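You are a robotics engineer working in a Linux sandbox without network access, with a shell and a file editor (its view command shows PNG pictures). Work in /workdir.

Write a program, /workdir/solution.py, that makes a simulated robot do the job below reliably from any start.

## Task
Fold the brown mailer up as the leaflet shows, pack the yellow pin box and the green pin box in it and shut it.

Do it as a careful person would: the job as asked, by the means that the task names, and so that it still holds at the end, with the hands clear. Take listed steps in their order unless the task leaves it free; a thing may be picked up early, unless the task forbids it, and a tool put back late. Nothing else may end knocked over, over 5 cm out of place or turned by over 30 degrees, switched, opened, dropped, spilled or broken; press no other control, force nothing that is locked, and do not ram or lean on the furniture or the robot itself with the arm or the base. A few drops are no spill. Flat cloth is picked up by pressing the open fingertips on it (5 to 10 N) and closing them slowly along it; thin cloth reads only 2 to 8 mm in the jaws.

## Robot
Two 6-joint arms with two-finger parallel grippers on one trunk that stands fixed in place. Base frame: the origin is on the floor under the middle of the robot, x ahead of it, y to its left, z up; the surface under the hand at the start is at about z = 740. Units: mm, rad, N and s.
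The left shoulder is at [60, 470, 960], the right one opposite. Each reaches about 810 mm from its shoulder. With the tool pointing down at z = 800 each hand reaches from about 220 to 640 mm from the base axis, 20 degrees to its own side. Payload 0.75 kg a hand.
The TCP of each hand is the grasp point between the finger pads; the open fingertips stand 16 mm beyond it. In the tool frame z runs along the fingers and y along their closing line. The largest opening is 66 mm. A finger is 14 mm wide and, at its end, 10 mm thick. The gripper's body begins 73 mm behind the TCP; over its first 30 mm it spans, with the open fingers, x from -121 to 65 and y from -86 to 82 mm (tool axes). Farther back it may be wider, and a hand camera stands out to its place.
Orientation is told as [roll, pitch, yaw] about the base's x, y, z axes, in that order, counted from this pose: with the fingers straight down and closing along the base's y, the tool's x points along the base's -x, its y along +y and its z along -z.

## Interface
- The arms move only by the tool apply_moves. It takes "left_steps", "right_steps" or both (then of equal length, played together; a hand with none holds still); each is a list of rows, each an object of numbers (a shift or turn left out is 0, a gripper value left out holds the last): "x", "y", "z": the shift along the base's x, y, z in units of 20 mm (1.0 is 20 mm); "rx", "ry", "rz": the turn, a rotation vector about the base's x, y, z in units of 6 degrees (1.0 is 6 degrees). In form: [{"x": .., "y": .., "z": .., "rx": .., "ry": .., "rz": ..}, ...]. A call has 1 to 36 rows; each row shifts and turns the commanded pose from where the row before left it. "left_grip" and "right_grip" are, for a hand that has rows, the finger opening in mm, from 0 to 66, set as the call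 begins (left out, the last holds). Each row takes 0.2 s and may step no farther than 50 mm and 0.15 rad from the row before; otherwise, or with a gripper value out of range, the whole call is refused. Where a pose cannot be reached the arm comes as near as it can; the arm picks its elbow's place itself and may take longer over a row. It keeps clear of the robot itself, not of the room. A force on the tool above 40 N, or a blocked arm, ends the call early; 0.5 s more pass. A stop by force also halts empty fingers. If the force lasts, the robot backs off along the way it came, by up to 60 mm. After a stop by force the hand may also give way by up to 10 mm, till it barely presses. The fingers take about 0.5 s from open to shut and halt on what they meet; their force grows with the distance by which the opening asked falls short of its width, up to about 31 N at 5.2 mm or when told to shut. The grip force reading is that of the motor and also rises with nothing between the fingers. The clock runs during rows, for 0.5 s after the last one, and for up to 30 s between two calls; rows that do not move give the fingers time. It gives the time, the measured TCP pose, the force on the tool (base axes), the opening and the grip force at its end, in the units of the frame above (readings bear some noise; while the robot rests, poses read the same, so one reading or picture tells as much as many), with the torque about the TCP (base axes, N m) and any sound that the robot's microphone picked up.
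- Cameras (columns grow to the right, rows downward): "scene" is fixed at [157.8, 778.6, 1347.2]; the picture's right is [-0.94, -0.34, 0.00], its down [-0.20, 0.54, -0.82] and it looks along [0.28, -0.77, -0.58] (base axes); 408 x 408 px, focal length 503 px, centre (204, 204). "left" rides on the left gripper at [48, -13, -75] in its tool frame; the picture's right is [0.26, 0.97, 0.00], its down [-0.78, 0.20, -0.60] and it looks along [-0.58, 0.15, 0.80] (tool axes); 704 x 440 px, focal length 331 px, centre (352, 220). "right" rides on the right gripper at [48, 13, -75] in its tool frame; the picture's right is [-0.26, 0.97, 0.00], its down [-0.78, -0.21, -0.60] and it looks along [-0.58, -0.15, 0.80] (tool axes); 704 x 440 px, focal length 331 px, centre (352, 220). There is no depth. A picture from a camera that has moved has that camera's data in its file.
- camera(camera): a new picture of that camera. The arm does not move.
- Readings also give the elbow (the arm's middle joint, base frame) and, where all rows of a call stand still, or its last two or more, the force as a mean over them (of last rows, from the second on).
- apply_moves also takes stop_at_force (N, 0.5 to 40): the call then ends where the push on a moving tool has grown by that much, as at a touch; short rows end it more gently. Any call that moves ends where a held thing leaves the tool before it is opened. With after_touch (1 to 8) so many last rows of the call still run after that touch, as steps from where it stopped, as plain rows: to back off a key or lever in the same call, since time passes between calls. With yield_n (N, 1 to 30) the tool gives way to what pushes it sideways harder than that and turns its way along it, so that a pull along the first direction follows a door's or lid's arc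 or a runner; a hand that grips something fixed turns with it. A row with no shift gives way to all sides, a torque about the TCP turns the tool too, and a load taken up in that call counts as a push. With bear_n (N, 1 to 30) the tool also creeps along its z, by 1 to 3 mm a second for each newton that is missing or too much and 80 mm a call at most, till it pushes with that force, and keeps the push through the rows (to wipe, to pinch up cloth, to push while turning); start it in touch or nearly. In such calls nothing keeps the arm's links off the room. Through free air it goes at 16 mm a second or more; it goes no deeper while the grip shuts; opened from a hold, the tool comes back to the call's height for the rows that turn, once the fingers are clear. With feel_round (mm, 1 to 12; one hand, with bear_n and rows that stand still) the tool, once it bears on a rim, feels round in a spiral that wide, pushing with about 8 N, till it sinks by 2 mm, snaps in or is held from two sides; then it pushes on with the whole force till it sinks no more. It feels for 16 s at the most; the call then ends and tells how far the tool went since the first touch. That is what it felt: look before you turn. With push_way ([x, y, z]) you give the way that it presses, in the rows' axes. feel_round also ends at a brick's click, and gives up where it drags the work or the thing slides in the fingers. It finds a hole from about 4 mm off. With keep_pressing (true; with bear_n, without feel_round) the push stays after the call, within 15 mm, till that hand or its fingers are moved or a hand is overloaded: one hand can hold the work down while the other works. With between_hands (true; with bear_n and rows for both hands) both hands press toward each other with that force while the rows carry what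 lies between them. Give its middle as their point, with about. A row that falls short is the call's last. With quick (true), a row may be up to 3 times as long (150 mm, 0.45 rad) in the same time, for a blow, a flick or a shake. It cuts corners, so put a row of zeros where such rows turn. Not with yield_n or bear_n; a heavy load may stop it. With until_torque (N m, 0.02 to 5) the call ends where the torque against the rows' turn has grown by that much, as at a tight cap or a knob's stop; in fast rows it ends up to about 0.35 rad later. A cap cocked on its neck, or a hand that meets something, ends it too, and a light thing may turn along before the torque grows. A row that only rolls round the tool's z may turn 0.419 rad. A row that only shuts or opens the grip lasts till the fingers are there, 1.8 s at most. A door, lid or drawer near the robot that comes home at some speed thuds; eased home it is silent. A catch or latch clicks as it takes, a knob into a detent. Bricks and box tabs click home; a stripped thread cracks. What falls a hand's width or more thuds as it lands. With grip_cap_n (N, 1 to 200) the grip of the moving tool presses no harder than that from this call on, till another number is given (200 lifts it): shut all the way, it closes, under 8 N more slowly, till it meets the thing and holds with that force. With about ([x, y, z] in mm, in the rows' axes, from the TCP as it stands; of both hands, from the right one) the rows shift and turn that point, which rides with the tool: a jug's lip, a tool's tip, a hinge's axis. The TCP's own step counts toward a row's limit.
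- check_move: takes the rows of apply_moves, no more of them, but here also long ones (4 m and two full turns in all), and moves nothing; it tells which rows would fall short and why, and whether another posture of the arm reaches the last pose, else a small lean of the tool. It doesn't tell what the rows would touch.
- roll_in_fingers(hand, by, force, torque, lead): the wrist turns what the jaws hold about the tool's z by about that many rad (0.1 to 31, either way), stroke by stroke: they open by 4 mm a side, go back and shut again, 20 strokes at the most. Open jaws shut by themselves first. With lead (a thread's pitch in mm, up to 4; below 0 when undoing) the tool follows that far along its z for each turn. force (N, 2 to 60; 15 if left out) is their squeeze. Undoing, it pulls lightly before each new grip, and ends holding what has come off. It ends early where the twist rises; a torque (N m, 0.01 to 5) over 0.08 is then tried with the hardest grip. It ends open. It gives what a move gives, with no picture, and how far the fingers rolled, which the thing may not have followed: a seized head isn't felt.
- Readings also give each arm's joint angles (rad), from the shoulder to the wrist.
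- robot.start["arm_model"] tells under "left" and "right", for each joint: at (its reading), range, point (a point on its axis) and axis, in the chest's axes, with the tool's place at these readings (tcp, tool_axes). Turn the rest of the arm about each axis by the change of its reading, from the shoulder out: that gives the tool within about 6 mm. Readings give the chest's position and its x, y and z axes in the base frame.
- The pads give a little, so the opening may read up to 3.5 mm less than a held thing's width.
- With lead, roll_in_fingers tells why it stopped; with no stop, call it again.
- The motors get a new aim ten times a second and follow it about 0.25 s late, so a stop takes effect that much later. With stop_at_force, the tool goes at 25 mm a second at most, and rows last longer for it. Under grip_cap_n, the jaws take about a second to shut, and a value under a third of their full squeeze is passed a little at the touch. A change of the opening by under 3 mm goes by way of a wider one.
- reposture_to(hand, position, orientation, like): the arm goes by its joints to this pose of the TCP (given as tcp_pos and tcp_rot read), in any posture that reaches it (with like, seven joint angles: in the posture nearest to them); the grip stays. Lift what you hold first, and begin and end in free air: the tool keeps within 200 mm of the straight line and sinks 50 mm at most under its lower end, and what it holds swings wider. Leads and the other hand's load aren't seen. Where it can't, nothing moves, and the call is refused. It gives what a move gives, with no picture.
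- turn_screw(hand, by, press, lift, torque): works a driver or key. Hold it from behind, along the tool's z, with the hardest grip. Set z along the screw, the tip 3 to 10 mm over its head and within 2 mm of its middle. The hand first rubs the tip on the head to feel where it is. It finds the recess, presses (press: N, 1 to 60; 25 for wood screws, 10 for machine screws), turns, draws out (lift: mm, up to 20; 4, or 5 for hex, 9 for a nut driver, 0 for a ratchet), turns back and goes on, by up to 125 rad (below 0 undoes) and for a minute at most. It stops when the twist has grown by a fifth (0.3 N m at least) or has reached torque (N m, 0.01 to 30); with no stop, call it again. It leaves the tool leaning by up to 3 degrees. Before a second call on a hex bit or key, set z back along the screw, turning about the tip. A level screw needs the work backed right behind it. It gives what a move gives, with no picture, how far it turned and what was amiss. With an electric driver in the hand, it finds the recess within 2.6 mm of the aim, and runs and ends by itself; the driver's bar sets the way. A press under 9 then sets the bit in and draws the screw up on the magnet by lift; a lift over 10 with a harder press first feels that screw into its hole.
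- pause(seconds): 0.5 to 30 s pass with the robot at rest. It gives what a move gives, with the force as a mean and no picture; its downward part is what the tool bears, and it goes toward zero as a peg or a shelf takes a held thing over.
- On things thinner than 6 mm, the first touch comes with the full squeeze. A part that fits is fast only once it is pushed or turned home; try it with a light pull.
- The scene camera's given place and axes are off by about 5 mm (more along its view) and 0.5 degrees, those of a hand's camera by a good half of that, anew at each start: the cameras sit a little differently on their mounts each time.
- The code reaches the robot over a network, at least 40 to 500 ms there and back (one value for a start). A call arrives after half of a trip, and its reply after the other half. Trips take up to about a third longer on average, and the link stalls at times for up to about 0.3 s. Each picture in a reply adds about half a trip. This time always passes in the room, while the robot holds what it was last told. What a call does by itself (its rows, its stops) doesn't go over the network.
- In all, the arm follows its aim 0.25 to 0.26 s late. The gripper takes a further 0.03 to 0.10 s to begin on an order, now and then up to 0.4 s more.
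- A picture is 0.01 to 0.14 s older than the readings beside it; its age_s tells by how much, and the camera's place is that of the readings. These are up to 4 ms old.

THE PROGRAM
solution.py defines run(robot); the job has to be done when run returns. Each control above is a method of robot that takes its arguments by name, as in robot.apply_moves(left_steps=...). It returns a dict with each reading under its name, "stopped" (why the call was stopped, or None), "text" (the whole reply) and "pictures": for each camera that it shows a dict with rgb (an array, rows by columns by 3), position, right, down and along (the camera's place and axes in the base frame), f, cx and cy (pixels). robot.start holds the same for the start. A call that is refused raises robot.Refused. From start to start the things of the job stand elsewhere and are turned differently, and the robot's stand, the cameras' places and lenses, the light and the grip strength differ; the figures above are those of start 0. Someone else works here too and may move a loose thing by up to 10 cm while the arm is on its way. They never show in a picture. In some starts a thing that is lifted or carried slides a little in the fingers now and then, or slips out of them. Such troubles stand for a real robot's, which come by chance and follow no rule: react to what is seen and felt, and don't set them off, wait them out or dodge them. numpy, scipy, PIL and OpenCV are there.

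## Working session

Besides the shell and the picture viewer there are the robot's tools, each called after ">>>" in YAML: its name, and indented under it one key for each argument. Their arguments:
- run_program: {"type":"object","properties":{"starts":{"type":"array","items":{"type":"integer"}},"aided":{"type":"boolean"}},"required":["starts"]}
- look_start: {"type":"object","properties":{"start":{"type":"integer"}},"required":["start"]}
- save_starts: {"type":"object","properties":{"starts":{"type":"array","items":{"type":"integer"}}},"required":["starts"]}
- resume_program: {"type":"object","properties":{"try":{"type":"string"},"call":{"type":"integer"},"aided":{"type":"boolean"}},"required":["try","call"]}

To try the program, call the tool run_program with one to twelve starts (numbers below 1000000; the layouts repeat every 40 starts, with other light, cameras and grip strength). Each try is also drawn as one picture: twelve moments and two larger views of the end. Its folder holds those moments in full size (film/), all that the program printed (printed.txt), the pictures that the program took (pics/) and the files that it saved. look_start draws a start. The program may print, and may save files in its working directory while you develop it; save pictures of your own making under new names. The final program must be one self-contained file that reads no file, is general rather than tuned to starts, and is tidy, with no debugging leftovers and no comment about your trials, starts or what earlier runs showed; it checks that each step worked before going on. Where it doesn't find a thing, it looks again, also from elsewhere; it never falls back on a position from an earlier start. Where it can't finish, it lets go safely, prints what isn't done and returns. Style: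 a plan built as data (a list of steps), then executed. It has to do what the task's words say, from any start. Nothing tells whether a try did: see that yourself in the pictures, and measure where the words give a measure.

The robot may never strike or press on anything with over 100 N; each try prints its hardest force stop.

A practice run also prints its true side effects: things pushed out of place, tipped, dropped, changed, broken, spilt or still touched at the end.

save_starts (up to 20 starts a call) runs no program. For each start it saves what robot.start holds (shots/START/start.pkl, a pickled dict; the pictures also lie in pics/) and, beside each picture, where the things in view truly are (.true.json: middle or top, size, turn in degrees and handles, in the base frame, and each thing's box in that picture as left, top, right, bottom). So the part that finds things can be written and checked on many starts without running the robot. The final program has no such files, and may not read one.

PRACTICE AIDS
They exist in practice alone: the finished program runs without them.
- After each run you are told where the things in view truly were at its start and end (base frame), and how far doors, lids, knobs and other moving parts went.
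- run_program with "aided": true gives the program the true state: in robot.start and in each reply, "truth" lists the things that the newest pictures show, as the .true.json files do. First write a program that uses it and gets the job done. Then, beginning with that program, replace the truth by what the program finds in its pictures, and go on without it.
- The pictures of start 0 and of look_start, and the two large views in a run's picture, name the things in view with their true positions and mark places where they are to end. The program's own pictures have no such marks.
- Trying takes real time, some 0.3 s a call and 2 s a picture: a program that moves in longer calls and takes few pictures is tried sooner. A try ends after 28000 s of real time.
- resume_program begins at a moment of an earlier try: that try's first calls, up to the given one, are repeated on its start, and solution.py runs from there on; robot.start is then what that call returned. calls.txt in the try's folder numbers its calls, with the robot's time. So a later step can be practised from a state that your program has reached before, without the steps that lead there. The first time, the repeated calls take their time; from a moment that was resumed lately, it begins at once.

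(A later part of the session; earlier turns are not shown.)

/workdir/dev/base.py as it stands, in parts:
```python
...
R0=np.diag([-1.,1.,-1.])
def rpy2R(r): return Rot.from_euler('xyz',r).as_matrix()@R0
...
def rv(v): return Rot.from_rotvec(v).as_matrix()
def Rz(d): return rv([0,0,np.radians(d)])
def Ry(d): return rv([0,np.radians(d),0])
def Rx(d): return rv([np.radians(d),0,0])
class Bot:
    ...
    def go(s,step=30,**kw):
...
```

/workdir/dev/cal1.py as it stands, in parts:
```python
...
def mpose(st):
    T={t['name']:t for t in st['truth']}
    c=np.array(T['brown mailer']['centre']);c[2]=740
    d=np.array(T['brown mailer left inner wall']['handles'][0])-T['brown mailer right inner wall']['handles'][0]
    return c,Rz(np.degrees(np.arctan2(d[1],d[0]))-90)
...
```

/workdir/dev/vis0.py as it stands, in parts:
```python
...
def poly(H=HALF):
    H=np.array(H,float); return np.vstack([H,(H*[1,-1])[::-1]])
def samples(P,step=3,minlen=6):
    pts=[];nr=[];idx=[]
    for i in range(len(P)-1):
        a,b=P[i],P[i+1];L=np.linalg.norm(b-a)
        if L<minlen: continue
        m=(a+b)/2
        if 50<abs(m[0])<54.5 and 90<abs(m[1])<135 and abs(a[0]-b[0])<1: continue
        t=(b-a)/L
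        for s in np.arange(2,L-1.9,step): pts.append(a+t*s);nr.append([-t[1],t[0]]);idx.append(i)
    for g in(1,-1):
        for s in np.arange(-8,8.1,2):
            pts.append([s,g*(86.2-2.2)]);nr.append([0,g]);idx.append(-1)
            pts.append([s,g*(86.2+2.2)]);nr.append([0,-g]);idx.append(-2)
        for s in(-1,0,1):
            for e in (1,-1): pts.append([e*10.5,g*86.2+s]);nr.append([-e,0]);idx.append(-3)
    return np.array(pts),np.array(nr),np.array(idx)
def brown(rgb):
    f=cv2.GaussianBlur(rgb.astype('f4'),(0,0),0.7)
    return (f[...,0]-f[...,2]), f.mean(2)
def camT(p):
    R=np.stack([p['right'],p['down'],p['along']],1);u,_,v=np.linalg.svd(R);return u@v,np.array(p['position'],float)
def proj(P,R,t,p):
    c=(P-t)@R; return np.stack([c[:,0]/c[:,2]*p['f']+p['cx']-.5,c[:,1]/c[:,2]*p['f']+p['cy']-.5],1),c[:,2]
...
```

View /workdir/dev/s.png

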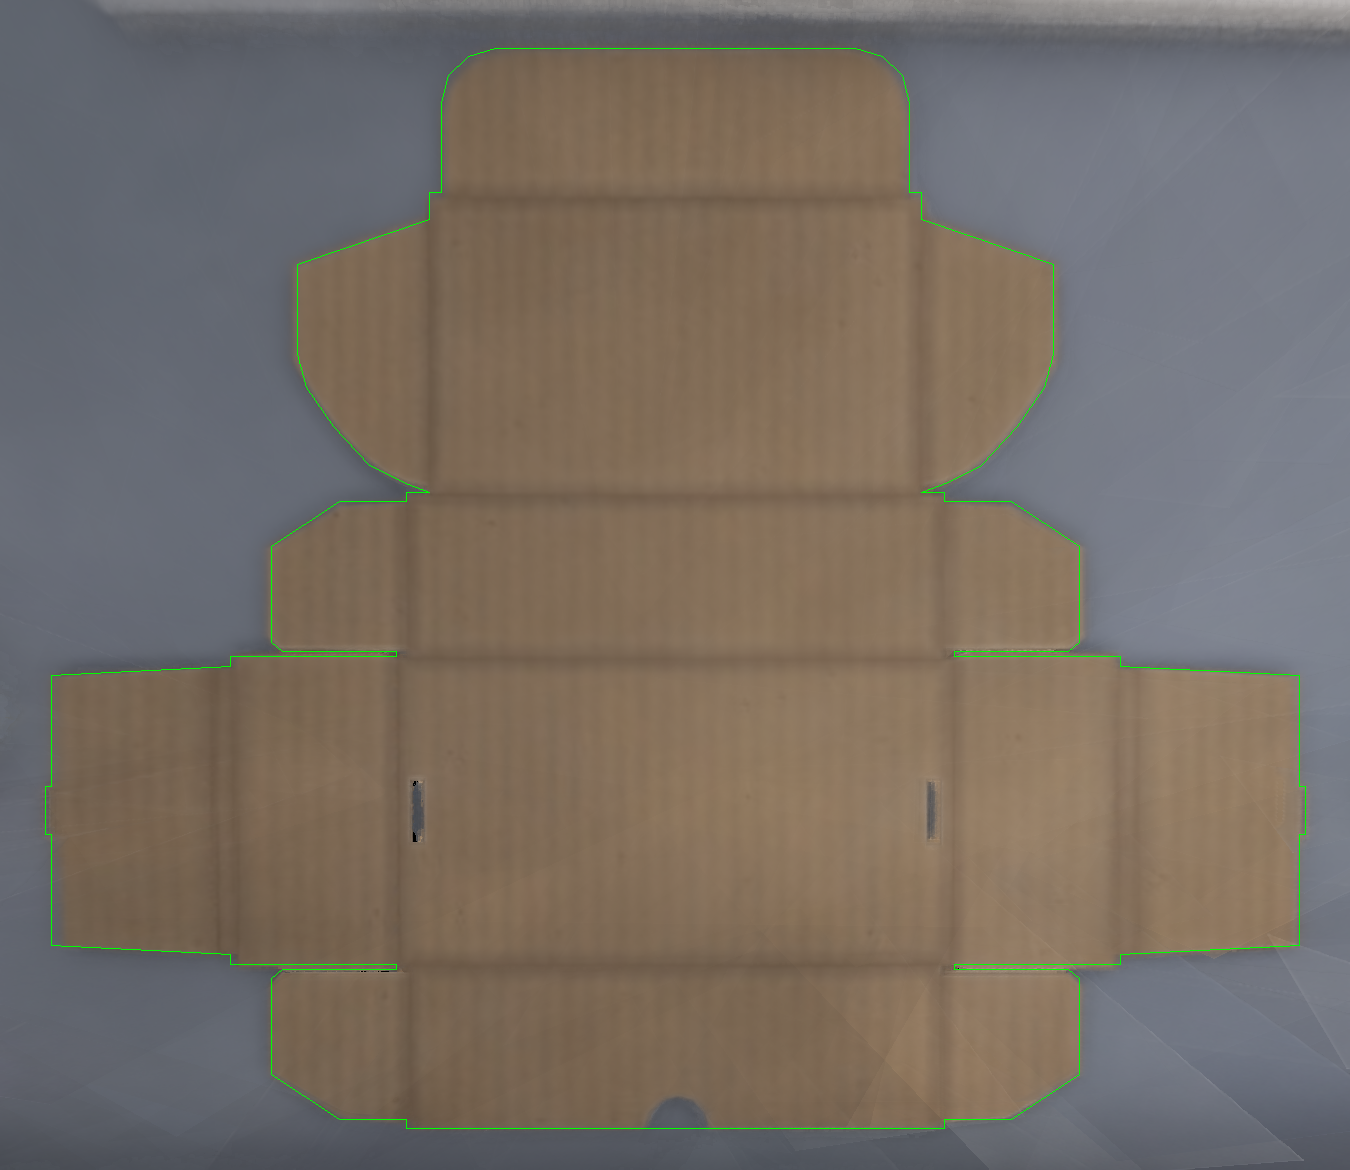

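```bash
cd /workdir; cat > dev/cal2.py <<'E'
import sys;sys.path.insert(0,'dev')
from base import *; from vis0 import *
from cal1 import mpose
import collections
# crease samples
cp=[];cn=[];ci=[]
for k,(x,y) in enumerate(((-51.5,84),(51.5,84),(106.3,76),(206.1,72))):
    for s in np.arange(-y,y,3): cp.append([x,s]);cn.append([1,0]);ci.append(100+k)
for g in(1,-1):
    for k,(y,x0,x1) in enumerate(((93.2,14,47),(93.2,-47,-14),(89.8,58,100),(89.8,-100,-58),(82,112,192))):
        for s in np.arange(x0,x1,3): cp.append([s,g*y]);cn.append([0,g]);ci.append(110+k)
cp=np.array(cp);cn=np.array(cn,float);ci=np.array(ci)
P0=poly();pts,nr,idx=samples(P0,step=2,minlen=5);nseg=len(P0)-1
sid=np.where(idx>=0,np.minimum(idx,nseg-1-idx),idx)
D=[]
for run in ['006_start38','006_start11']:
    st,out=pickle.load(open(f'runs/{run}/out.pkl','rb'));c,Rm=mpose(st)
    for h,p,R,r,cam in out:
        Rc,tc=camT(cam);f=fit(cam,Rm.T@Rc,Rm.T@(tc-c),(pts,nr,idx))
        if f is None or f[2]['inl']<150 or f[2]['inl']<.6*f[2]['n']: continue
        R2,t2,q=f;B,Lm=brown(cam['rgb'])
        dark=cv2.dilate(cv2.morphologyEx(cv2.dilate((Lm<62).astype('u1'),np.ones((5,5),'u1')),cv2.MORPH_OPEN,np.ones((17,17),'u1')),np.ones((11,11),'u1'))
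        rec=[]
        for kind,(a,b,ii) in enumerate(((pts,nr,sid),(cp,cn,ci))):
            z=np.where(((t2[:2]-a)*b).sum(1)>0,0,TH) if kind==0 else np.full(len(a),TH)
            s=np.arange(-6,6.01,.2);X=np.c_[a,z][:,None]+np.c_[b,z*0][:,None]*s[None,:,None]
            T=np.c_[b[:,1],-b[:,0],z*0];pr=0
            for e in ((0,) if kind==0 else (-3,-2,-1,0,1,2,3)):
                u,d=proj((X+T[:,None]*e).reshape(-1,3),R2,t2,cam);u=u.reshape(len(a),-1,2)
                pr=pr+ndi.map_coordinates(B if kind==0 else Lm,[u[...,1],u[...,0]],order=1)
            dk=ndi.map_coordinates(dark,[u[...,1],u[...,0]],order=0,cval=1).max(1)
            g=-ndi.gaussian_filter1d(pr,3,axis=1,order=1) if kind==0 else ndi.gaussian_filter1d(pr,7,axis=1,order=2,mode='nearest')
            k=g[:,12:-12].argmax(1)+12;ok=(dk==0)&(k>12)&(k<len(s)-13)&((g.max(1)>.5)|(kind==1))
            n=np.arange(len(a))
            u,d=proj(X[n,k],R2,t2,cam)
            rec.append(np.c_[a,z,b,ii,u,d][ok])
        D.append([cam,R2,t2,np.vstack(rec),run+h])
print(len(D))
from scipy.optimize import least_squares
ids=sorted(set(sid));off={i:np.zeros(2) for i in ids};mid={}
tang=lambda r: np.c_[r[:,4],-r[:,3]]*np.sign(r[:,1:2]+1e-9)
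sa=lambda r:(r[:,0]*tang(r)[:,0]+r[:,1]*tang(r)[:,1])
allr=np.vstack([d[3] for d in D])
for i in ids:
    m=allr[:,5]==i; mid[i]=sa(allr[m]).mean() if m.any() else 0
def resid(cam,R,t,r,k1=0,fs=1):
    x=(r[:,6:8]+.5-[cam['cx'],cam['cy']])/cam['f']/fs; x=x*(1+k1*(x*x).sum(1))[:,None]
    d=np.c_[x,np.ones(len(x))]@R.T;Q=t+d*((r[:,2]-t[2])/d[:,2])[:,None]
    return ((Q[:,:2]-r[:,:2])*r[:,3:5]).sum(1)
def mod(r): 
    o=np.array([off.get(i,np.zeros(2)) for i in r[:,5]]);return o[:,0]+o[:,1]*(sa(r)-np.array([mid.get(i,0) for i in r[:,5]]))
for it in range(12):
    E=[]
    for d in D:
        m=mod(d[3])
        s=least_squares(lambda x:(resid(d[0],rv(x[3:]/200)@d[1],d[2]+x[:3],d[3])-m)*331/d[3][:,8],np.zeros(6),loss='cauchy',f_scale=.6,max_nfev=8)
        d[1]=rv(s.x[3:]/200)@d[1];d[2]=d[2]+s.x[:3];E.append(resid(d[0],d[1],d[2],d[3]))
    E=np.concatenate(E)
    for i in ids:
        m=allr[:,5]==i
        if m.sum()<10: continue
        q=sa(allr[m])-mid[i]
        off[i]=least_squares(lambda x:np.r_[E[m]-x[0]-x[1]*q,x[1]*3],off[i],loss='cauchy',f_scale=.5).x
for i in ids:
    if i>=0:
        a,b=P0[i],P0[i+1];t=(b-a)/np.linalg.norm(b-a);n=np.array([-t[1],t[0]])
        f=lambda p:np.round(p+n*(off[i][0]+off[i][1]*(p@t-mid[i])),1)
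        print(i,a,b,'->',f(a),f(b))
    else: print(i,off[i])
for i in sorted(set(ci)): print(i,np.median(E[allr[:,5]==i]))
for key in set(d[4] for d in D):
    r=[]
    for d in D:
        if d[4]==key and len(d[3])>400:
            m=mod(d[3]);r.append(least_squares(lambda x:(resid(d[0],rv(x[3:6]/200)@d[1],d[2]+x[:3],d[3],x[6]/100,1+x[7]/100)-m)*331/d[3][:,8],np.zeros(8),loss='cauchy',f_scale=.6,max_nfev=20).x[6:])
    print(key,np.median(r,0),np.std(r,0))
E
python3 dev/cal2.py
```

```text
92
-3 [-0.61679045 -0.00552828]
-2 [-1.48185238 -0.00574044]
-1 [ 0.28587972 -0.00083405]
0 [-106.   10.] [-106.    89.8] -> [-106.2   10. ] [-106.    89.8]
2 [-103.    89.8] [-103.  112.] -> [-104.    89.8] [-102.6  112. ]
3 [-103.  112.] [-88.  134.8] -> [-103.1  112.1] [-89.3 135.6]
4 [-88.  134.8] [-56.  134.8] -> [-88.  137.2] [-56.  137.2]
10 [-48.  148.2] [-45. 208.] -> [-48.5 148.2] [-45.3 208. ]
11 [-45. 208.] [ -8. 208.] -> [-45.  207.9] [ -8.  208.2]
13 [ -8. 210.] [  8. 210.] -> [ -8.  210.5] [  8.  210.6]
15 [  8. 208.] [ 45. 208.] -> [  8.  208.2] [ 45.  208.3]
16 [ 45. 208.] [ 48.  148.2] -> [ 46.3 208.1] [ 49.3 148.3]
22 [ 56.  134.8] [ 88.  134.8] -> [ 56.  137.3] [ 88.  137.5]
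23 [ 88.  134.8] [103. 112.] -> [ 89.9 136.1] [103.5 112.3]
24 [103. 112.] [103.   89.8] -> [103.4 112. ] [104.7  89.8]
26 [106.   89.8] [106.  82.] -> [106.9  89.8] [106.9  82. ]
27 [106.  82.] [109.  90.] -> [109.8  80.6] [111.8  88.9]
28 [109.  90.] [115. 102.] -> [111.  89.] [117.3 100.8]
29 [115. 102.] [128. 114.] -> [116.3 100.6] [129.  112.9]
30 [128. 114.] [141. 123.] -> [128.8 112.8] [141.8 121.9]
31 [141. 123.] [152. 126.] -> [141.2 122.4] [151.4 128.1]
32 [152. 126.] [182. 126.] -> [152.  128.1] [182.  128.2]
33 [182. 126.] [197.  82.] -> [184.7 126.9] [200.1  83.1]
34 [197.  82.] [206.  82.] -> [197.   82.7] [206.  83.]
36 [206.  78.] [236.  78.] -> [206.   77.4] [236.   77.5]
37 [236.  78.] [245.   75.5] -> [236.   77.9] [244.7  74.5]
38 [245.   75.5] [251.5  69. ] -> [244.9  75.4] [251.3  68.8]
39 [251.5  69. ] [254.  60.] -> [251.8  69.1] [255.5  60.4]
40 [254.  60.] [254.   0.] -> [255.8  60. ] [256.   0.]
100 0.06456903250944634
101 -0.05984803066685629
102 0.07550881054051928
103 -0.1771154600230318
110 0.3900035594419933
111 0.25175224822394426
112 -0.4867547036350288
113 0.020962181281134917
114 -0.0280998824633798
006_start38left [0.08225803 0.21387983] [0.44441567 0.33496327]
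006_start11left [-0.0027917   0.12968188] [0.35842182 0.51958937]
006_start38right [-0.15669483  0.10149518] [0.64788281 0.4952008 ]
006_start11right [-0.21920422 -0.12125183] [0.24005006 0.57995904]
```

```bash
cd /workdir; python3 - <<'E'
import re
s=open('dev/vis0.py').read()
s=re.sub(r'HALF=.*','HALF=[(-106.3,10),(-106.3,89.8),(-104.3,89.8),(-103,112),(-88.3,137.2),(-56,137.2),(-53,134),(-53,93),(-51.5,93),(-51.5,148.2),(-48.9,148.2),(-45.8,208.1),(-8,208.1),(-8,210.5),(8,210.5),(8,208.1),(45.8,208.1),(48.9,148.2),(51.5,148.2),(51.5,93),(53,93),(53,134),(56,137.2),(88.3,137.2),(103,112),(104.3,89.8),(106.6,89.8),(106.6,82.7),(110,82.7),(111.5,89),(116.8,100.7),(129,112.9),(141.5,122.1),(151.7,128.1),(184.2,128.1),(200.1,82.8),(206,82.8),(206,77.5),(236,77.6),(244.8,75),(251.6,69),(255.8,60.4),(255.8,0)]',s)
s=s.replace('86.2-2.2','86.2-1.9').replace('86.2+2.2','86.2+3.2')
open('dev/vis0.py','w').write(s)
E
python3 dev/cal1.py >/dev/null; cat > dev/kin.py <<'E'
import numpy as np
from scipy.spatial.transform import Rotation as Rot
JJ=[0,1,3,4,5,6]
def rvm(a,th):
    K=np.array([[0,-a[2],a[1]],[a[2],0,-a[0]],[-a[1],a[0],0]]);return np.eye(3)+np.sin(th)*K+(1-np.cos(th))*K@K
class Arm:
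    def __init__(s,st,h):
        m=st['arm_model'][h];C=np.array(st['chest axes']).T;c=np.array(st['chest position'])
        s.q0=np.array(m['at'])[JJ];s.P=np.array(m['point'])[JJ]@C.T+c;s.A=np.array(m['axis'])[JJ]@C.T;s.A/=np.linalg.norm(s.A,axis=1)[:,None]
        s.p=C@m['tcp']+c;R=C@np.array(m['tool_axes']).T;u,_,v=np.linalg.svd(R);s.R=u@v;s.lim=np.array(m['range'])[JJ]
    def fk(s,q):
        R=np.eye(3);t=np.zeros(3);P=[];A=[]
        for i in range(6):
            P.append(R@s.P[i]+t);A.append(R@s.A[i])
            r=rvm(s.A[i],q[i]-s.q0[i]);t=t+R@(s.P[i]-r@s.P[i]);R=R@r
        p=R@s.p+t;P=np.array(P);A=np.array(A)
        return p,R@s.R,np.vstack([np.cross(A,p-P).T,A.T]),P,A
    def ik(s,p,R,q):
        q=np.array(q,float)
        for _ in range(30):
            a,b,J,_,_=s.fk(q);e=np.r_[p-a,Rot.from_matrix(R@b.T).as_rotvec()]
            if abs(e[:3]).max()<.01 and abs(e[3:]).max()<1e-4: break
            d=np.linalg.lstsq(J,e,rcond=None)[0];q+=d*min(1,.4/abs(d).max())
        return q
    def grav(s,q):
        p,R,J,P,A=s.fk(q)
        M=[(1,.79,P[1]+(P[2]-P[1])*.7),(2,.32,P[2]+(P[4]-P[2])*.35),(3,.41,P[2]+(P[4]-P[2])*.85),(4,.12,P[4]+(P[5]-P[4])*.45),(5,.6,p+R@[-20,0,-110])]
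        return np.array([sum(np.cross(c-P[j],[0,0,-9.81*m])@A[j] for k,m,c in M if k>=j) for j in range(6)])/1000
E
cat > dev/cal3.py <<'E'
import sys;sys.path.insert(0,'dev')
from base import *; from kin import *
np.set_printoptions(precision=2,suppress=True,linewidth=200)
res=pickle.load(open('dev/cal1.pkl','rb'))
for run in res:
    st,out=pickle.load(open(f'runs/{run}/out.pkl','rb'))
    for H in('left','right'):
        arm=Arm(st,H);print(run,H)
        for h,pc,Rcm,r,Rc,tc,R2,t2,A in res[run]:
            if h!=H: continue
            q=np.array(r[h+'_joint angles'])[JJ];p=np.array(r[h+'_tcp_pos']);R=rpy2R(r[h+'_tcp_rot'])
            a,b=arm.fk(q)[:2]
            Rt=R2@Rc.T@R;pt=t2+R2@Rc.T@(p-tc)
            qr=arm.ik(p,R,q);qt=arm.ik(pt,Rt,q);qc=arm.ik(pc,Rcm,q)
            if run[-1]=='8':print('dp',pt-p,'dq',np.degrees(qt-qr),'g',arm.grav(q)[1:],'read-cmd',np.degrees(qr-qc))
E
python3 dev/cal3.py
```

```text
006_start38 left
dp [ -4.03 -10.83  -5.43] dq [ 2.68 -1.28  2.65 -4.41 -5.25  3.02] g [ 8.67  3.51 -0.19  0.11  0.04] read-cmd [-0.37 -0.91  2.21  0.62 -0.65 -0.45]
dp [ -4.18 -15.68   0.7 ] dq [ 3.1   0.26  0.23 -5.64 -3.41  4.97] g [5.99 3.06 0.13 0.13 0.01] read-cmd [-0.02  0.51  0.57 -0.03 -0.29  0.1 ]
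dp [ -5.24 -12.8   -3.14] dq [ 2.77 -0.64  1.71 -4.41 -4.87  3.39] g [ 8.24  3.48 -0.12  0.17  0.02] read-cmd [-0.22 -0.43  0.66  0.88  0.3  -0.1 ]
dp [ -5.53 -11.81  -1.23] dq [ 3.55 -0.91  1.81 -4.79 -4.82  4.56] g [ 5.65  3.39 -0.13  0.2   0.  ] read-cmd [-0.76  1.6  -0.51  1.89  0.88 -1.56]
dp [ -2.78 -11.56  -3.28] dq [ 2.56 -0.5   1.55 -5.   -4.38  3.28] g [8.3  3.55 0.04 0.08 0.02] read-cmd [ 0.26 -0.53  1.08 -0.84 -0.59  0.49]
dp [ -6.37 -16.3    4.24] dq [ 3.73 -0.25  0.75 -6.66 -3.71  6.28] g [4.7  3.35 0.07 0.31 0.01] read-cmd [-0.61  0.9  -0.92  1.95  0.82 -1.75]
dp [-5.69 -8.12 -3.  ] dq [ 3.24 -1.32  2.35 -4.05 -4.9   3.69] g [ 5.52  3.29 -0.21  0.11  0.  ] read-cmd [-0.48 -0.08 -0.54  1.28  1.86 -0.35]
dp [ -4.96 -17.48   1.63] dq [ 3.02  0.2   0.37 -5.18 -3.52  4.36] g [ 6.69  3.39  0.16  0.16 -0.01] read-cmd [-0.49 -0.81  0.71  0.75 -0.42 -0.86]
dp [ -3.73 -15.96  -2.25] dq [ 2.62 -2.33  5.18 -4.11 -6.13  3.53] g [ 9.25  3.46 -0.03  0.08 -0.  ] read-cmd [ 0.61 -1.88  2.27  0.95 -2.64  9.64]
dp [-5.47 -8.91 -0.97] dq [ 3.03 -1.16  2.29 -4.12 -5.12  3.48] g [ 5.93  3.   -0.15  0.18  0.01] read-cmd [-0.25 -2.34  6.36  3.8  -3.65  5.08]
dp [-7.04 -6.17 -2.68] dq [ 3.26 -0.65  1.91 -0.66 -5.44  0.01] g [ 5.17  2.57 -0.14  0.09  0.01] read-cmd [-0.58 -2.08  5.99 10.06 -2.29 -1.97]
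dp [ -4.26 -15.04  -0.64] dq [ 2.65 -2.92  6.08 -4.4  -7.    3.52] g [ 9.36  3.58 -0.02  0.11 -0.  ] read-cmd [ 0.4  -0.35  0.54  1.04 -2.24  9.19]
dp [ -3.52 -15.51   0.64] dq [ 2.99  0.44 -0.01 -5.18 -3.01  4.25] g [6.15 3.26 0.19 0.03 0.01] read-cmd [ 3.22 -0.71  3.08 -3.66  0.37 13.31]
dp [-0.55 -9.64 -4.65] dq [ 2.67 -0.27  1.15 -4.8  -4.39  3.71] g [7.22 3.03 0.02 0.03 0.  ] read-cmd [ 2.21 -4.53  7.73 -2.94 -4.54 11.78]
dp [ -7.48 -18.86   2.67] dq [ 2.56  0.67 -0.56 -4.64 -2.32  3.44] g [ 7.72  3.11  0.32 -0.09 -0.  ] read-cmd [ 2.46 -2.66  5.52 -2.76 -0.4  12.71]
dp [-13.95 -19.53   3.47] dq [ 3.14  0.56 -0.25 -6.58 -2.45  5.72] g [6.1  2.92 0.2  0.13 0.03] read-cmd [ 3.63 -0.98  4.24 -8.53  0.24 19.48]
dp [-6.62 -9.61 -2.02] dq [ 3.08 -1.22  2.47 -4.22 -5.2   3.61] g [ 6.65  3.15 -0.18  0.15  0.01] read-cmd [-0.31 -5.07  9.2   3.86 -5.3   5.43]
dp [ -1.33 -13.21  -1.73] dq [ 2.52  0.05  0.59 -4.82 -3.55  3.66] g [ 7.94  3.18  0.14 -0.01 -0.01] read-cmd [ 2.16 -4.32  8.38 -3.61 -3.67 11.87]
dp [ -7.27 -16.16   1.91] dq [ 2.79  0.6  -0.26 -5.42 -2.58  4.2 ] g [6.94 3.26 0.2  0.05 0.03] read-cmd [ 2.75 -0.01  3.06 -3.92  1.48 13.86]
dp [-13.76 -20.35   4.06] dq [ 3.67  0.36 -0.02 -8.01 -2.12  7.73] g [4.86 2.76 0.17 0.14 0.03] read-cmd [  3.88  -2.1    4.55 -11.     0.56  22.7 ]
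dp [ -1.65 -12.73  -4.48] dq [ 2.66 -0.2   1.12 -4.65 -4.34  3.65] g [ 8.2   3.35  0.04  0.04 -0.  ] read-cmd [ 1.8  -7.39 13.81 -2.04 -8.38 10.49]
dp [-10.07  -2.42  -6.61] dq [ 3.09 -1.28  2.3  -1.85 -5.03  1.  ] g [ 4.95  2.72 -0.27 -0.09  0.02] read-cmd [-1.24 -2.2   5.97  6.45 -0.59  1.68]
dp [ -0.51 -10.17  -3.19] dq [ 2.41 -0.84  2.1  -4.69 -4.36  3.25] g [ 8.33  3.44  0.1  -0.03 -0.01] read-cmd [ 1.78 -7.13 13.43 -3.15 -5.6   9.53]
dp [ -6.4  -12.86   0.94] dq [ 2.84  0.02  0.51 -6.74 -4.48  5.63] g [7.01 2.92 0.   0.29 0.05] read-cmd [ 2.35 -2.35  6.75 -3.83 -5.46 13.53]
dp [ -3.38 -10.94  -3.12] dq [ 2.76 -0.57  1.58 -4.59 -5.    3.63] g [ 7.6   3.19 -0.08  0.17  0.03] read-cmd [ 0.93 -5.96 10.99  0.31 -7.26  8.79]
dp [ -4.55 -12.69   1.47] dq [ 2.56 -0.3   1.14 -5.44 -3.83  3.81] g [7.86 3.49 0.14 0.14 0.03] read-cmd [ 2.3  -4.06  7.67 -4.22 -2.15 12.83]
006_start38 right
dp [4.57 0.35 1.93] dq [-1.24  0.88 -0.91  2.67  1.26 -1.05] g [ 5.59  3.33 -0.3   0.09  0.01] read-cmd [-0.73 -0.16 -0.1   0.59  1.95 -0.2 ]
dp [ 4.83 -4.47 -3.86] dq [-1.77  0.68 -0.18  2.75  0.73 -1.84] g [ 7.34  3.55 -0.    0.15  0.02] read-cmd [-0.27 -1.73  2.11  0.26 -1.06 -0.52]
dp [ 4.   -3.83 -4.14] dq [-1.44  1.86 -2.68  2.28  2.13 -1.43] g [ 8.99  3.42 -0.   -0.04  0.  ] read-cmd [-0.57 -1.11  1.68  1.37 -0.16  0.23]
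dp [ 9.64 -0.51  1.17] dq [-1.68  1.23 -1.4   2.21  1.74 -0.87] g [ 5.2   2.48 -0.2  -0.05  0.04] read-cmd [-0.22  1.19 -0.51 -0.71  1.75  0.28]
dp [ 8.77 -7.15 -4.22] dq [-1.88  0.67 -0.38  3.29  0.74 -2.41] g [8.53 3.54 0.02 0.29 0.04] read-cmd [-0.18 -1.26  2.84  0.38 -1.75 -0.7 ]
dp [  5.35 -10.67  -5.71] dq [-1.9  -0.37  1.45  2.36 -0.26 -1.59] g [ 8.25  3.32  0.27 -0.08 -0.01] read-cmd [ 0.43  0.27  1.52 -0.64 -0.38  0.28]
dp [ 6.41 -0.74 -0.07] dq [-1.4   1.07 -1.33  2.35  1.56 -0.88] g [ 6.89  3.21 -0.19  0.16  0.04] read-cmd [-0.11 -0.15  0.78  0.78  0.23 -0.36]
dp [ 4.89 -0.   -0.13] dq [-1.39  1.03 -0.97  2.71  1.27 -1.27] g [ 5.52  3.   -0.23  0.08  0.01] read-cmd [-0.55  1.38 -0.79  0.83  2.31 -0.63]
dp [ 4.81 -6.38 -3.71] dq [-1.85  0.52  0.07  2.66  0.51 -1.94] g [7.41 3.16 0.03 0.09 0.01] read-cmd [ 0.05 -1.08  1.2  -0.54 -0.46 -0.17]
dp [ 3.66 -2.23 -3.18] dq [-1.26  2.77 -4.7   2.36  3.27 -1.32] g [ 9.01  3.52 -0.06  0.04  0.  ] read-cmd [-0.29  0.8  -1.76  1.44  1.8   0.09]
dp [ 3.1  -0.58  0.24] dq [-1.14  0.92 -1.17  2.43  1.37 -0.92] g [ 7.53  3.5  -0.26  0.12  0.01] read-cmd [-0.18  2.94 -2.17  0.27  2.65  0.19]
dp [ 7.9  -1.86  1.11] dq [-1.38  1.03 -1.78  1.96  2.01 -0.45] g [ 7.79  3.22 -0.24  0.15  0.01] read-cmd [-0.63 -0.33 -0.57  0.88  1.78 -1.45]
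dp [6.96 1.23 5.49] dq [-1.05  0.94 -1.1   2.84  1.34 -0.81] g [ 5.38  2.95 -0.4  -0.18  0.  ] read-cmd [ 0.25  2.21 -2.06 -0.4   2.06  1.49]
dp [ 3.68 -5.48 -2.69] dq [-1.43  0.57 -0.32  2.    0.68 -1.18] g [8.12 3.18 0.02 0.05 0.01] read-cmd [ 0.01 -1.27  1.57 -0.49 -0.72 -0.2 ]
dp [ 8.5  -1.24  2.6 ] dq [-1.35  0.75 -1.23  1.91  1.55 -0.35] g [ 6.94  2.88 -0.27 -0.02  0.01] read-cmd [-0.35  1.69 -0.97 -0.71  1.81  0.53]
dp [ 7.61 -4.02 -2.22] dq [-1.53  0.99 -1.46  2.22  1.81 -0.82] g [ 7.13  3.01 -0.08  0.28  0.  ] read-cmd [-0.84 -0.82  0.67  2.93  0.88 -3.21]
dp [ 8.43 -3.63 -1.86] dq [-1.64  1.21 -1.7   2.58  1.86 -1.36] g [ 8.58  3.45 -0.12  0.25  0.03] read-cmd [-0.54 -0.96  1.96  0.76 -0.86 -1.67]
dp [ 7.9  -2.96 -1.5 ] dq [-1.55  1.46 -2.3   2.55  2.17 -1.41] g [ 8.53  3.38 -0.16  0.21  0.01] read-cmd [-0.57  0.29 -0.02  1.93  1.2  -1.4 ]
dp [ 11.04 -11.67  -5.78] dq [-2.46  0.68 -0.2   4.91  0.19 -4.36] g [5.95 2.81 0.11 0.28 0.05] read-cmd [ 0.02  1.17 -0.1  -0.91  0.16  0.74]
dp [ 6.57 -1.86  1.1 ] dq [-1.27  0.93 -1.64  1.99  1.91 -0.29] g [ 7.9   3.2  -0.23  0.14  0.01] read-cmd [-0.44 -0.42  0.41  1.29  1.54 -0.74]
dp [ 8.16 -6.01 -3.88] dq [-1.88  0.73 -0.16  3.28  0.76 -2.39] g [ 7.24  2.89 -0.03  0.19  0.04] read-cmd [-0.    1.79  0.02 -0.37 -0.44  0.07]
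dp [ 6.39 -1.27 -0.25] dq [-1.82  1.19 -0.78  3.21  1.24 -2.11] g [ 5.17  3.25 -0.19  0.15  0.05] read-cmd [-0.04  0.83 -0.18  0.31  0.18  0.04]
dp [ 6.54 -4.08 -3.88] dq [-1.86  0.73 -0.08  3.04  0.77 -2.23] g [ 6.62  3.53 -0.06  0.24  0.05] read-cmd [-0.22 -1.12  1.49  0.28 -0.75 -0.29]
dp [ 5.55 -6.69 -1.89] dq [-1.67  2.75 -4.6   2.87  2.88 -1.24] g [ 9.55  3.6  -0.11  0.14  0.03] read-cmd [ 0.82 -2.14  0.38  0.97 -1.07  1.57]
dp [ 4.54 -2.23 -3.02] dq [-1.49  1.06 -1.    2.57  1.22 -1.4 ] g [ 7.17  3.38 -0.1   0.18  0.01] read-cmd [-0.14 -3.22  5.68  3.38 -1.37 -1.59]
dp [  6.19 -10.03  -6.04] dq [-1.84 -0.79  2.43  2.4  -0.76 -1.62] g [ 8.56  3.42  0.22 -0.05 -0.  ] read-cmd [ 2.16 -9.05 15.09 -2.31 -6.79  2.61]
006_start11 left
006_start11 right
```

```bash
cd /workdir; cat > dev/cal4.py <<'E'
import sys;sys.path.insert(0,'dev')
from base import *; from kin import *
from cal1 import mpose
from scipy.optimize import least_squares
np.set_printoptions(precision=2,suppress=True,linewidth=200)
res=pickle.load(open('dev/cal1.pkl','rb'))
for run in res:
    st,out=pickle.load(open(f'runs/{run}/out.pkl','rb'));c,Rm=mpose(st)
    for H in('left','right'):
        arm=Arm(st,H);D=[]
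        for h,pc,Rcm,r,Rc,tc,R2,t2,A in res[run]:
            if h!=H: continue
            q=np.array(r[h+'_joint angles'])[JJ];p=np.array(r[h+'_tcp_pos']);R=rpy2R(r[h+'_tcp_rot'])
            a,b,J=arm.fk(q)[:3]
            B=np.kron(np.eye(2),Rm.T);L=np.linalg.cholesky(B.T@A@B).T
            D.append((q,p,R,J,arm.grav(q),Rc,tc,R2,t2,L,a))
        print(run,H,len(D),'fk err',np.abs(np.array([d[10]-d[1] for d in D])).max(0))
        def f(x,mode,raw=False):
            o=[]
            for q,p,R,J,g,Rc,tc,R2,t2,L,a in D:
                dq=x[:6]/57.3+x[12:18]*g/57.3
                a0,b0=arm.fk(q)[:2];a1,b1=arm.fk(q+dq)[:2]
                Rt=b1@b0.T@R;pt=p+a1-a0
                Rb=rv(x[21:24]/57.3);Rt=Rb@Rt;pt=Rb@(pt-c)+c+x[18:21]
                Rcc=Rt@rv(x[9:12]/57.3)@R.T@Rc;tcc=pt+Rt@(R.T@(tc-p)+x[6:9])
                w=Rot.from_matrix(R2@Rcc.T).as_rotvec()
                o.append(np.r_[t2-tcc+np.cross(w,pt-tcc),w*57.3] if raw else L@np.r_[t2-tcc,w]/8)
            if raw: return np.array(o)
            pr=np.r_[[5]*6,[3]*3,[.4]*3,np.array([1e-3,.3,.3,5,5,1e-3])*(1 if mode else 1e-3),[.5]*3,[.01,.01,.1]]
            if mode==2: pr[18:]=[5,5,5,1,1,1]
            return np.r_[np.concatenate(o),x/pr*.3]
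        for mode in (0,1,2):
            s=least_squares(f,np.zeros(24),args=(mode,),loss='soft_l1',max_nfev=15);e=f(s.x,mode,True)
            print(mode,'off',s.x[:6],'cam',s.x[6:12],'k',s.x[13:17],'base',s.x[18:],'\n   rms',np.sqrt((e**2).mean(0)),round(s.cost,1))
E
python3 dev/cal4.py
```

```text
006_start38 left 26 fk err [0.97 0.66 0.84]
0 off [ 1.49  0.51 -0.59 -2.85 -2.24  0.51] cam [ 0.19 -0.16  0.08  0.71 -0.42 -0.41] k [-0. -0.  0. -0.] base [-0.18 -0.15 -0.15  0.01 -0.51  0.64] 
   rms [4.66 2.29 1.22 0.6  1.12 0.38] 191.4
1 off [ 2.4  -0.25 -0.   -4.07 -3.29  1.67] cam [-0.71 -1.15  1.33  0.05 -0.74 -0.2 ] k [ 0.01  0.14  0.44 -0.2 ] base [-1.04  0.61 -0.9  -0.   -0.02  1.16] 
   rms [0.87 0.72 0.66 0.17 0.17 0.12] 17.6
2 off [ 2.41 -0.08  0.02 -4.04 -3.25  1.85] cam [-1.86 -1.18  0.58  0.05 -0.48 -0.05] k [ 0.02  0.1   0.25 -0.28] base [-1.    0.81 -0.35 -0.15 -0.4   1.18] 
   rms [0.51 0.56 0.51 0.11 0.09 0.09] 11.7
006_start38 right 26 fk err [1.05 0.58 0.97]
0 off [-1.54 -0.15  0.29  2.73  1.06 -0.99] cam [-2.28 -1.37  3.9  -0.11 -0.01 -0.06] k [ 0. -0. -0.  0.] base [ 1.46  0.49  0.02 -0.   -0.03  0.52] 
   rms [0.75 0.74 0.69 0.19 0.19 0.11] 15.6
1 off [-1.5  -0.23  0.23  2.67  1.07 -1.08] cam [-2.64 -1.36  2.36 -0.09  0.15  0.01] k [ 0.01  0.   -0.68 -0.3 ] base [ 1.28  0.42 -1.56 -0.   -0.03  0.44] 
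   rms [0.65 0.63 0.63 0.16 0.19 0.09] 13.4
2 off [-1.54  0.74  0.18  2.76  0.97 -0.88] cam [-3.25 -1.37  1.95 -0.16  0.3  -0.03] k [-0.01 -0.01 -0.3  -0.09] base [ 2.31  1.67  5.07  0.46 -0.8   0.61] 
   rms [0.54 0.55 0.34 0.16 0.13 0.1 ] 5.9
006_start11 left 26 fk err [0.65 0.67 0.95]
0 off [ 1.32  0.12 -0.19 -4.48  0.81  0.18] cam [-1.49 -1.72  0.65 -0.01  0.24  0.03] k [-0. -0. -0. -0.] base [ 1.15 -2.5  -1.09  0.01 -0.01 -0.03] 
   rms [1.51 1.96 3.82 0.55 0.49 0.1 ] 140.3
1 off [ 1.34  0.93 -0.66 -4.45  0.98  0.14] cam [-1.56 -1.91  0.15  0.    0.26  0.03] k [-0.05 -0.03 -0.29 -0.3 ] base [ 0.41 -0.71 -0.62  0.01 -0.01 -0.  ] 
   rms [1.31 1.8  3.92 0.58 0.51 0.1 ] 137.3
2 off [ 1.17 -0.33 -0.22 -4.38  1.22  0.11] cam [-1.54 -1.52 -1.85  0.12  0.39  0.01] k [-0.   -0.08 -0.99 -0.76] base [-0.46 -1.48 -9.33  0.54  0.04 -0.14] 
   rms [1.37 1.99 3.92 0.51 0.48 0.09] 134.7
006_start11 right 26 fk err [0.94 0.68 0.84]
0 off [ 1.93  0.37 -0.17 -5.3  -0.94  5.14] cam [-2.67  0.77  0.88  0.29  0.31 -0.1 ] k [ 0.  0. -0.  0.] base [-0.15  1.08 -0.18 -0.02 -0.03 -0.33] 
   rms [0.74 0.5  0.58 0.18 0.21 0.09] 9.4
1 off [ 1.98  0.63 -0.73 -5.4  -0.84  3.42] cam [-2.26  1.41  0.56  0.18  0.22  1.51] k [-0.02  0.12 -0.01 -0.02] base [ 0.28  1.01 -0.12  0.08 -0.02 -0.48] 
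   rms [0.86 1.11 0.83 0.26 0.17 0.15] 21.5
2 off [ 1.8   0.89 -0.46 -4.88 -0.92  3.09] cam [-2.16  1.31  0.74 -0.    0.16  1.3 ] k [-0.05  0.05  0.03 -0.27] base [ 0.15  0.68 -0.41 -0.41 -0.31 -0.54] 
   rms [0.61 0.61 0.5  0.24 0.22 0.21] 37.2
```

```bash
cd /workdir; cat dev/base.py > solution.py; cat >> solution.py <<'E'
def run(robot):
    import sys,io
    b=Bot(robot);out=[]
    so=sys.stdout;sys.stdout=open('log.txt','w')
    def shot():
        out.append((dict(b.last),robot.camera(camera='right')['pictures']['right']))
    RL=Rx(-70)
    b.go(left=([380,120,900],R0),right=([340,-140,900],R0),right_grip=66)
    for yaw,g in ((0,30),(45,30),(90,30),(90,0),(135,30)):
        b.go(left=([390,-10,830],RL@Rz(-yaw)@R0),left_grip=g)
        b.go(right=([370,-55,850],Rz(70)@Ry(-5)@R0)); shot()
    b.go(left=([380,120,900],R0),right=([340,-140,900],R0),left_grip=0)
    print('steps')
    b.go(left=([360,60,790],R0))
    for ax in range(3):
      for sg in(1,-1):
        for k in range(6):
            p=b.p['left'].copy();p[ax]+=2*sg;b.go(left=(p,R0))
    print('press')
    for z in list(range(780,728,-4))+list(range(736,790,6)): b.go(left=([360,60,z],R0))
    pickle.dump((robot.start,out),open('out.pkl','wb'));sys.stdout.flush();sys.stdout=so
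E
```

```text
(no output)
```

>>> run_program:
  starts: [38]

```text
start 38: the program ran to its end; ended at 82 s after 76 calls; force stops 0; side effects: none; picture: runs/007_start38/film.png
truly, at the start (base frame, mm): brown mailer middle [343.0, 13.0, 741.0], turned -92.0 degrees; yellow pin box middle [388.0, 283.0, 748.0], turned -130.0 degrees; brown mailer inside top [347.0, 12.0, 743.0], turned -92.0 degrees; green pin box middle [416.0, -288.0, 748.0], turned 139.0 degrees; brown mailer left outer wall middle [347.0, 133.0, 741.0], turned to -0.0 degrees (shut 90.0, open 0.0); brown mailer left wall top middle [348.0, 164.0, 741.0], turned to -0.0 degrees (shut 90.0, open 0.0); brown mailer left front ear middle [269.0, 127.0, 741.0], turned to -0.0 degrees (shut 90.0, open 0.0); brown mailer left inner wall middle [349.0, 194.0, 741.0], turned to -0.0 degrees (shut 90.0, open 0.0); brown mailer left back ear middle [424.0, 123.0, 741.0], turned to 0.0 degrees (shut 90.0, open 0.0); brown mailer front wall middle [265.0, 15.0, 741.0], turned to 0.0 degrees (shut 90.0, open 0.0); brown mailer back wall middle [423.0, 10.0, 741.0], turned to -0.0 degrees (shut 90.0, open 0.0); brown mailer left lid wing middle [503.0, 110.0, 741.0], turned to 0.0 degrees (shut 90.0, open 0.0); brown mailer right wall top middle [339.0, -139.0, 741.0], turned to -0.0 degrees (shut 90.0, open 0.0); brown mailer right outer wall middle [340.0, -108.0, 741.0], turned to -0.0 degrees (shut 90.0, open 0.0); brown mailer right inner wall middle [338.0, -169.0, 741.0], turned to -0.0 degrees (shut 90.0, open 0.0); brown mailer right back ear middle [418.0, -102.0, 741.0], turned to 0.0 degrees (shut 90.0, open 0.0)
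truly, at the end (base frame, mm): brown mailer middle [343.0, 13.0, 742.0], turned -92.0 degrees; yellow pin box middle [388.0, 283.0, 748.0], turned -130.0 degrees; brown mailer inside top [347.0, 12.0, 743.0], turned -92.0 degrees; green pin box middle [416.0, -288.0, 748.0], turned 139.0 degrees; brown mailer left outer wall middle [347.0, 133.0, 742.0], turned to 0.1 degrees (shut 90.0, open 0.0); brown mailer back wall middle [422.0, 10.0, 742.0], turned to 0.0 degrees (shut 90.0, open 0.0); brown mailer front wall middle [265.0, 15.0, 742.0], turned to 0.1 degrees (shut 90.0, open 0.0); brown mailer left back ear middle [424.0, 122.0, 742.0], turned to 0.0 degrees (shut 90.0, open 0.0); brown mailer left wall top middle [348.0, 164.0, 742.0], turned to -0.0 degrees (shut 90.0, open 0.0); brown mailer left front ear middle [269.0, 127.0, 742.0], turned to 0.0 degrees (shut 90.0, open 0.0); brown mailer left inner wall middle [349.0, 194.0, 742.0], turned to -0.0 degrees (shut 90.0, open 0.0); brown mailer right wall top middle [339.0, -139.0, 742.0], turned to -0.0 degrees (shut 90.0, open 0.0); brown mailer lid middle [500.0, 8.0, 742.0], turned to -0.0 degrees (shut 90.0, open 0.0); brown mailer right inner wall middle [338.0, -169.0, 742.0], turned to -0.0 degrees (shut 90.0, open 0.0); brown mailer right outer wall middle [340.0, -108.0, 742.0], turned to 0.0 degrees (shut 90.0, open 0.0); brown mailer left lid wing middle [503.0, 109.0, 742.0], turned to 0.0 degrees (shut 90.0, open 0.0)
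truly, parts that move: brown mailer left outer wall turns from 90 (shut) to 0 (open) degrees: -0 at the start, -0 to 0.1 on the way, 0.1 at the end; brown mailer left wall top turns from 90 (shut) to 0 (open) degrees: -0 at the start, -0 to -0 on the way, -0 at the end; brown mailer left front ear turns from 90 (shut) to 0 (open) degrees: -0 at the start, -0 to -0 on the way, 0 at the end; brown mailer left inner wall turns from 90 (shut) to 0 (open) degrees: -0 at the start, -0 to -0 on the way, -0 at the end; brown mailer left back ear turns from 90 (shut) to 0 (open) degrees: 0 at the start, 0 to 0 on the way, 0 at the end; brown mailer front wall turns from 90 (shut) to 0 (open) degrees: 0 at the start, 0 to 0.1 on the way, 0.1 at the end; brown mailer back wall turns from 90 (shut) to 0 (open) degrees: -0 at the start, -0 to -0 on the way, 0 at the end; brown mailer left lid wing turns from 90 (shut) to 0 (open) degrees: 0 at the start, 0 to 0 on the way, 0 at the end
```

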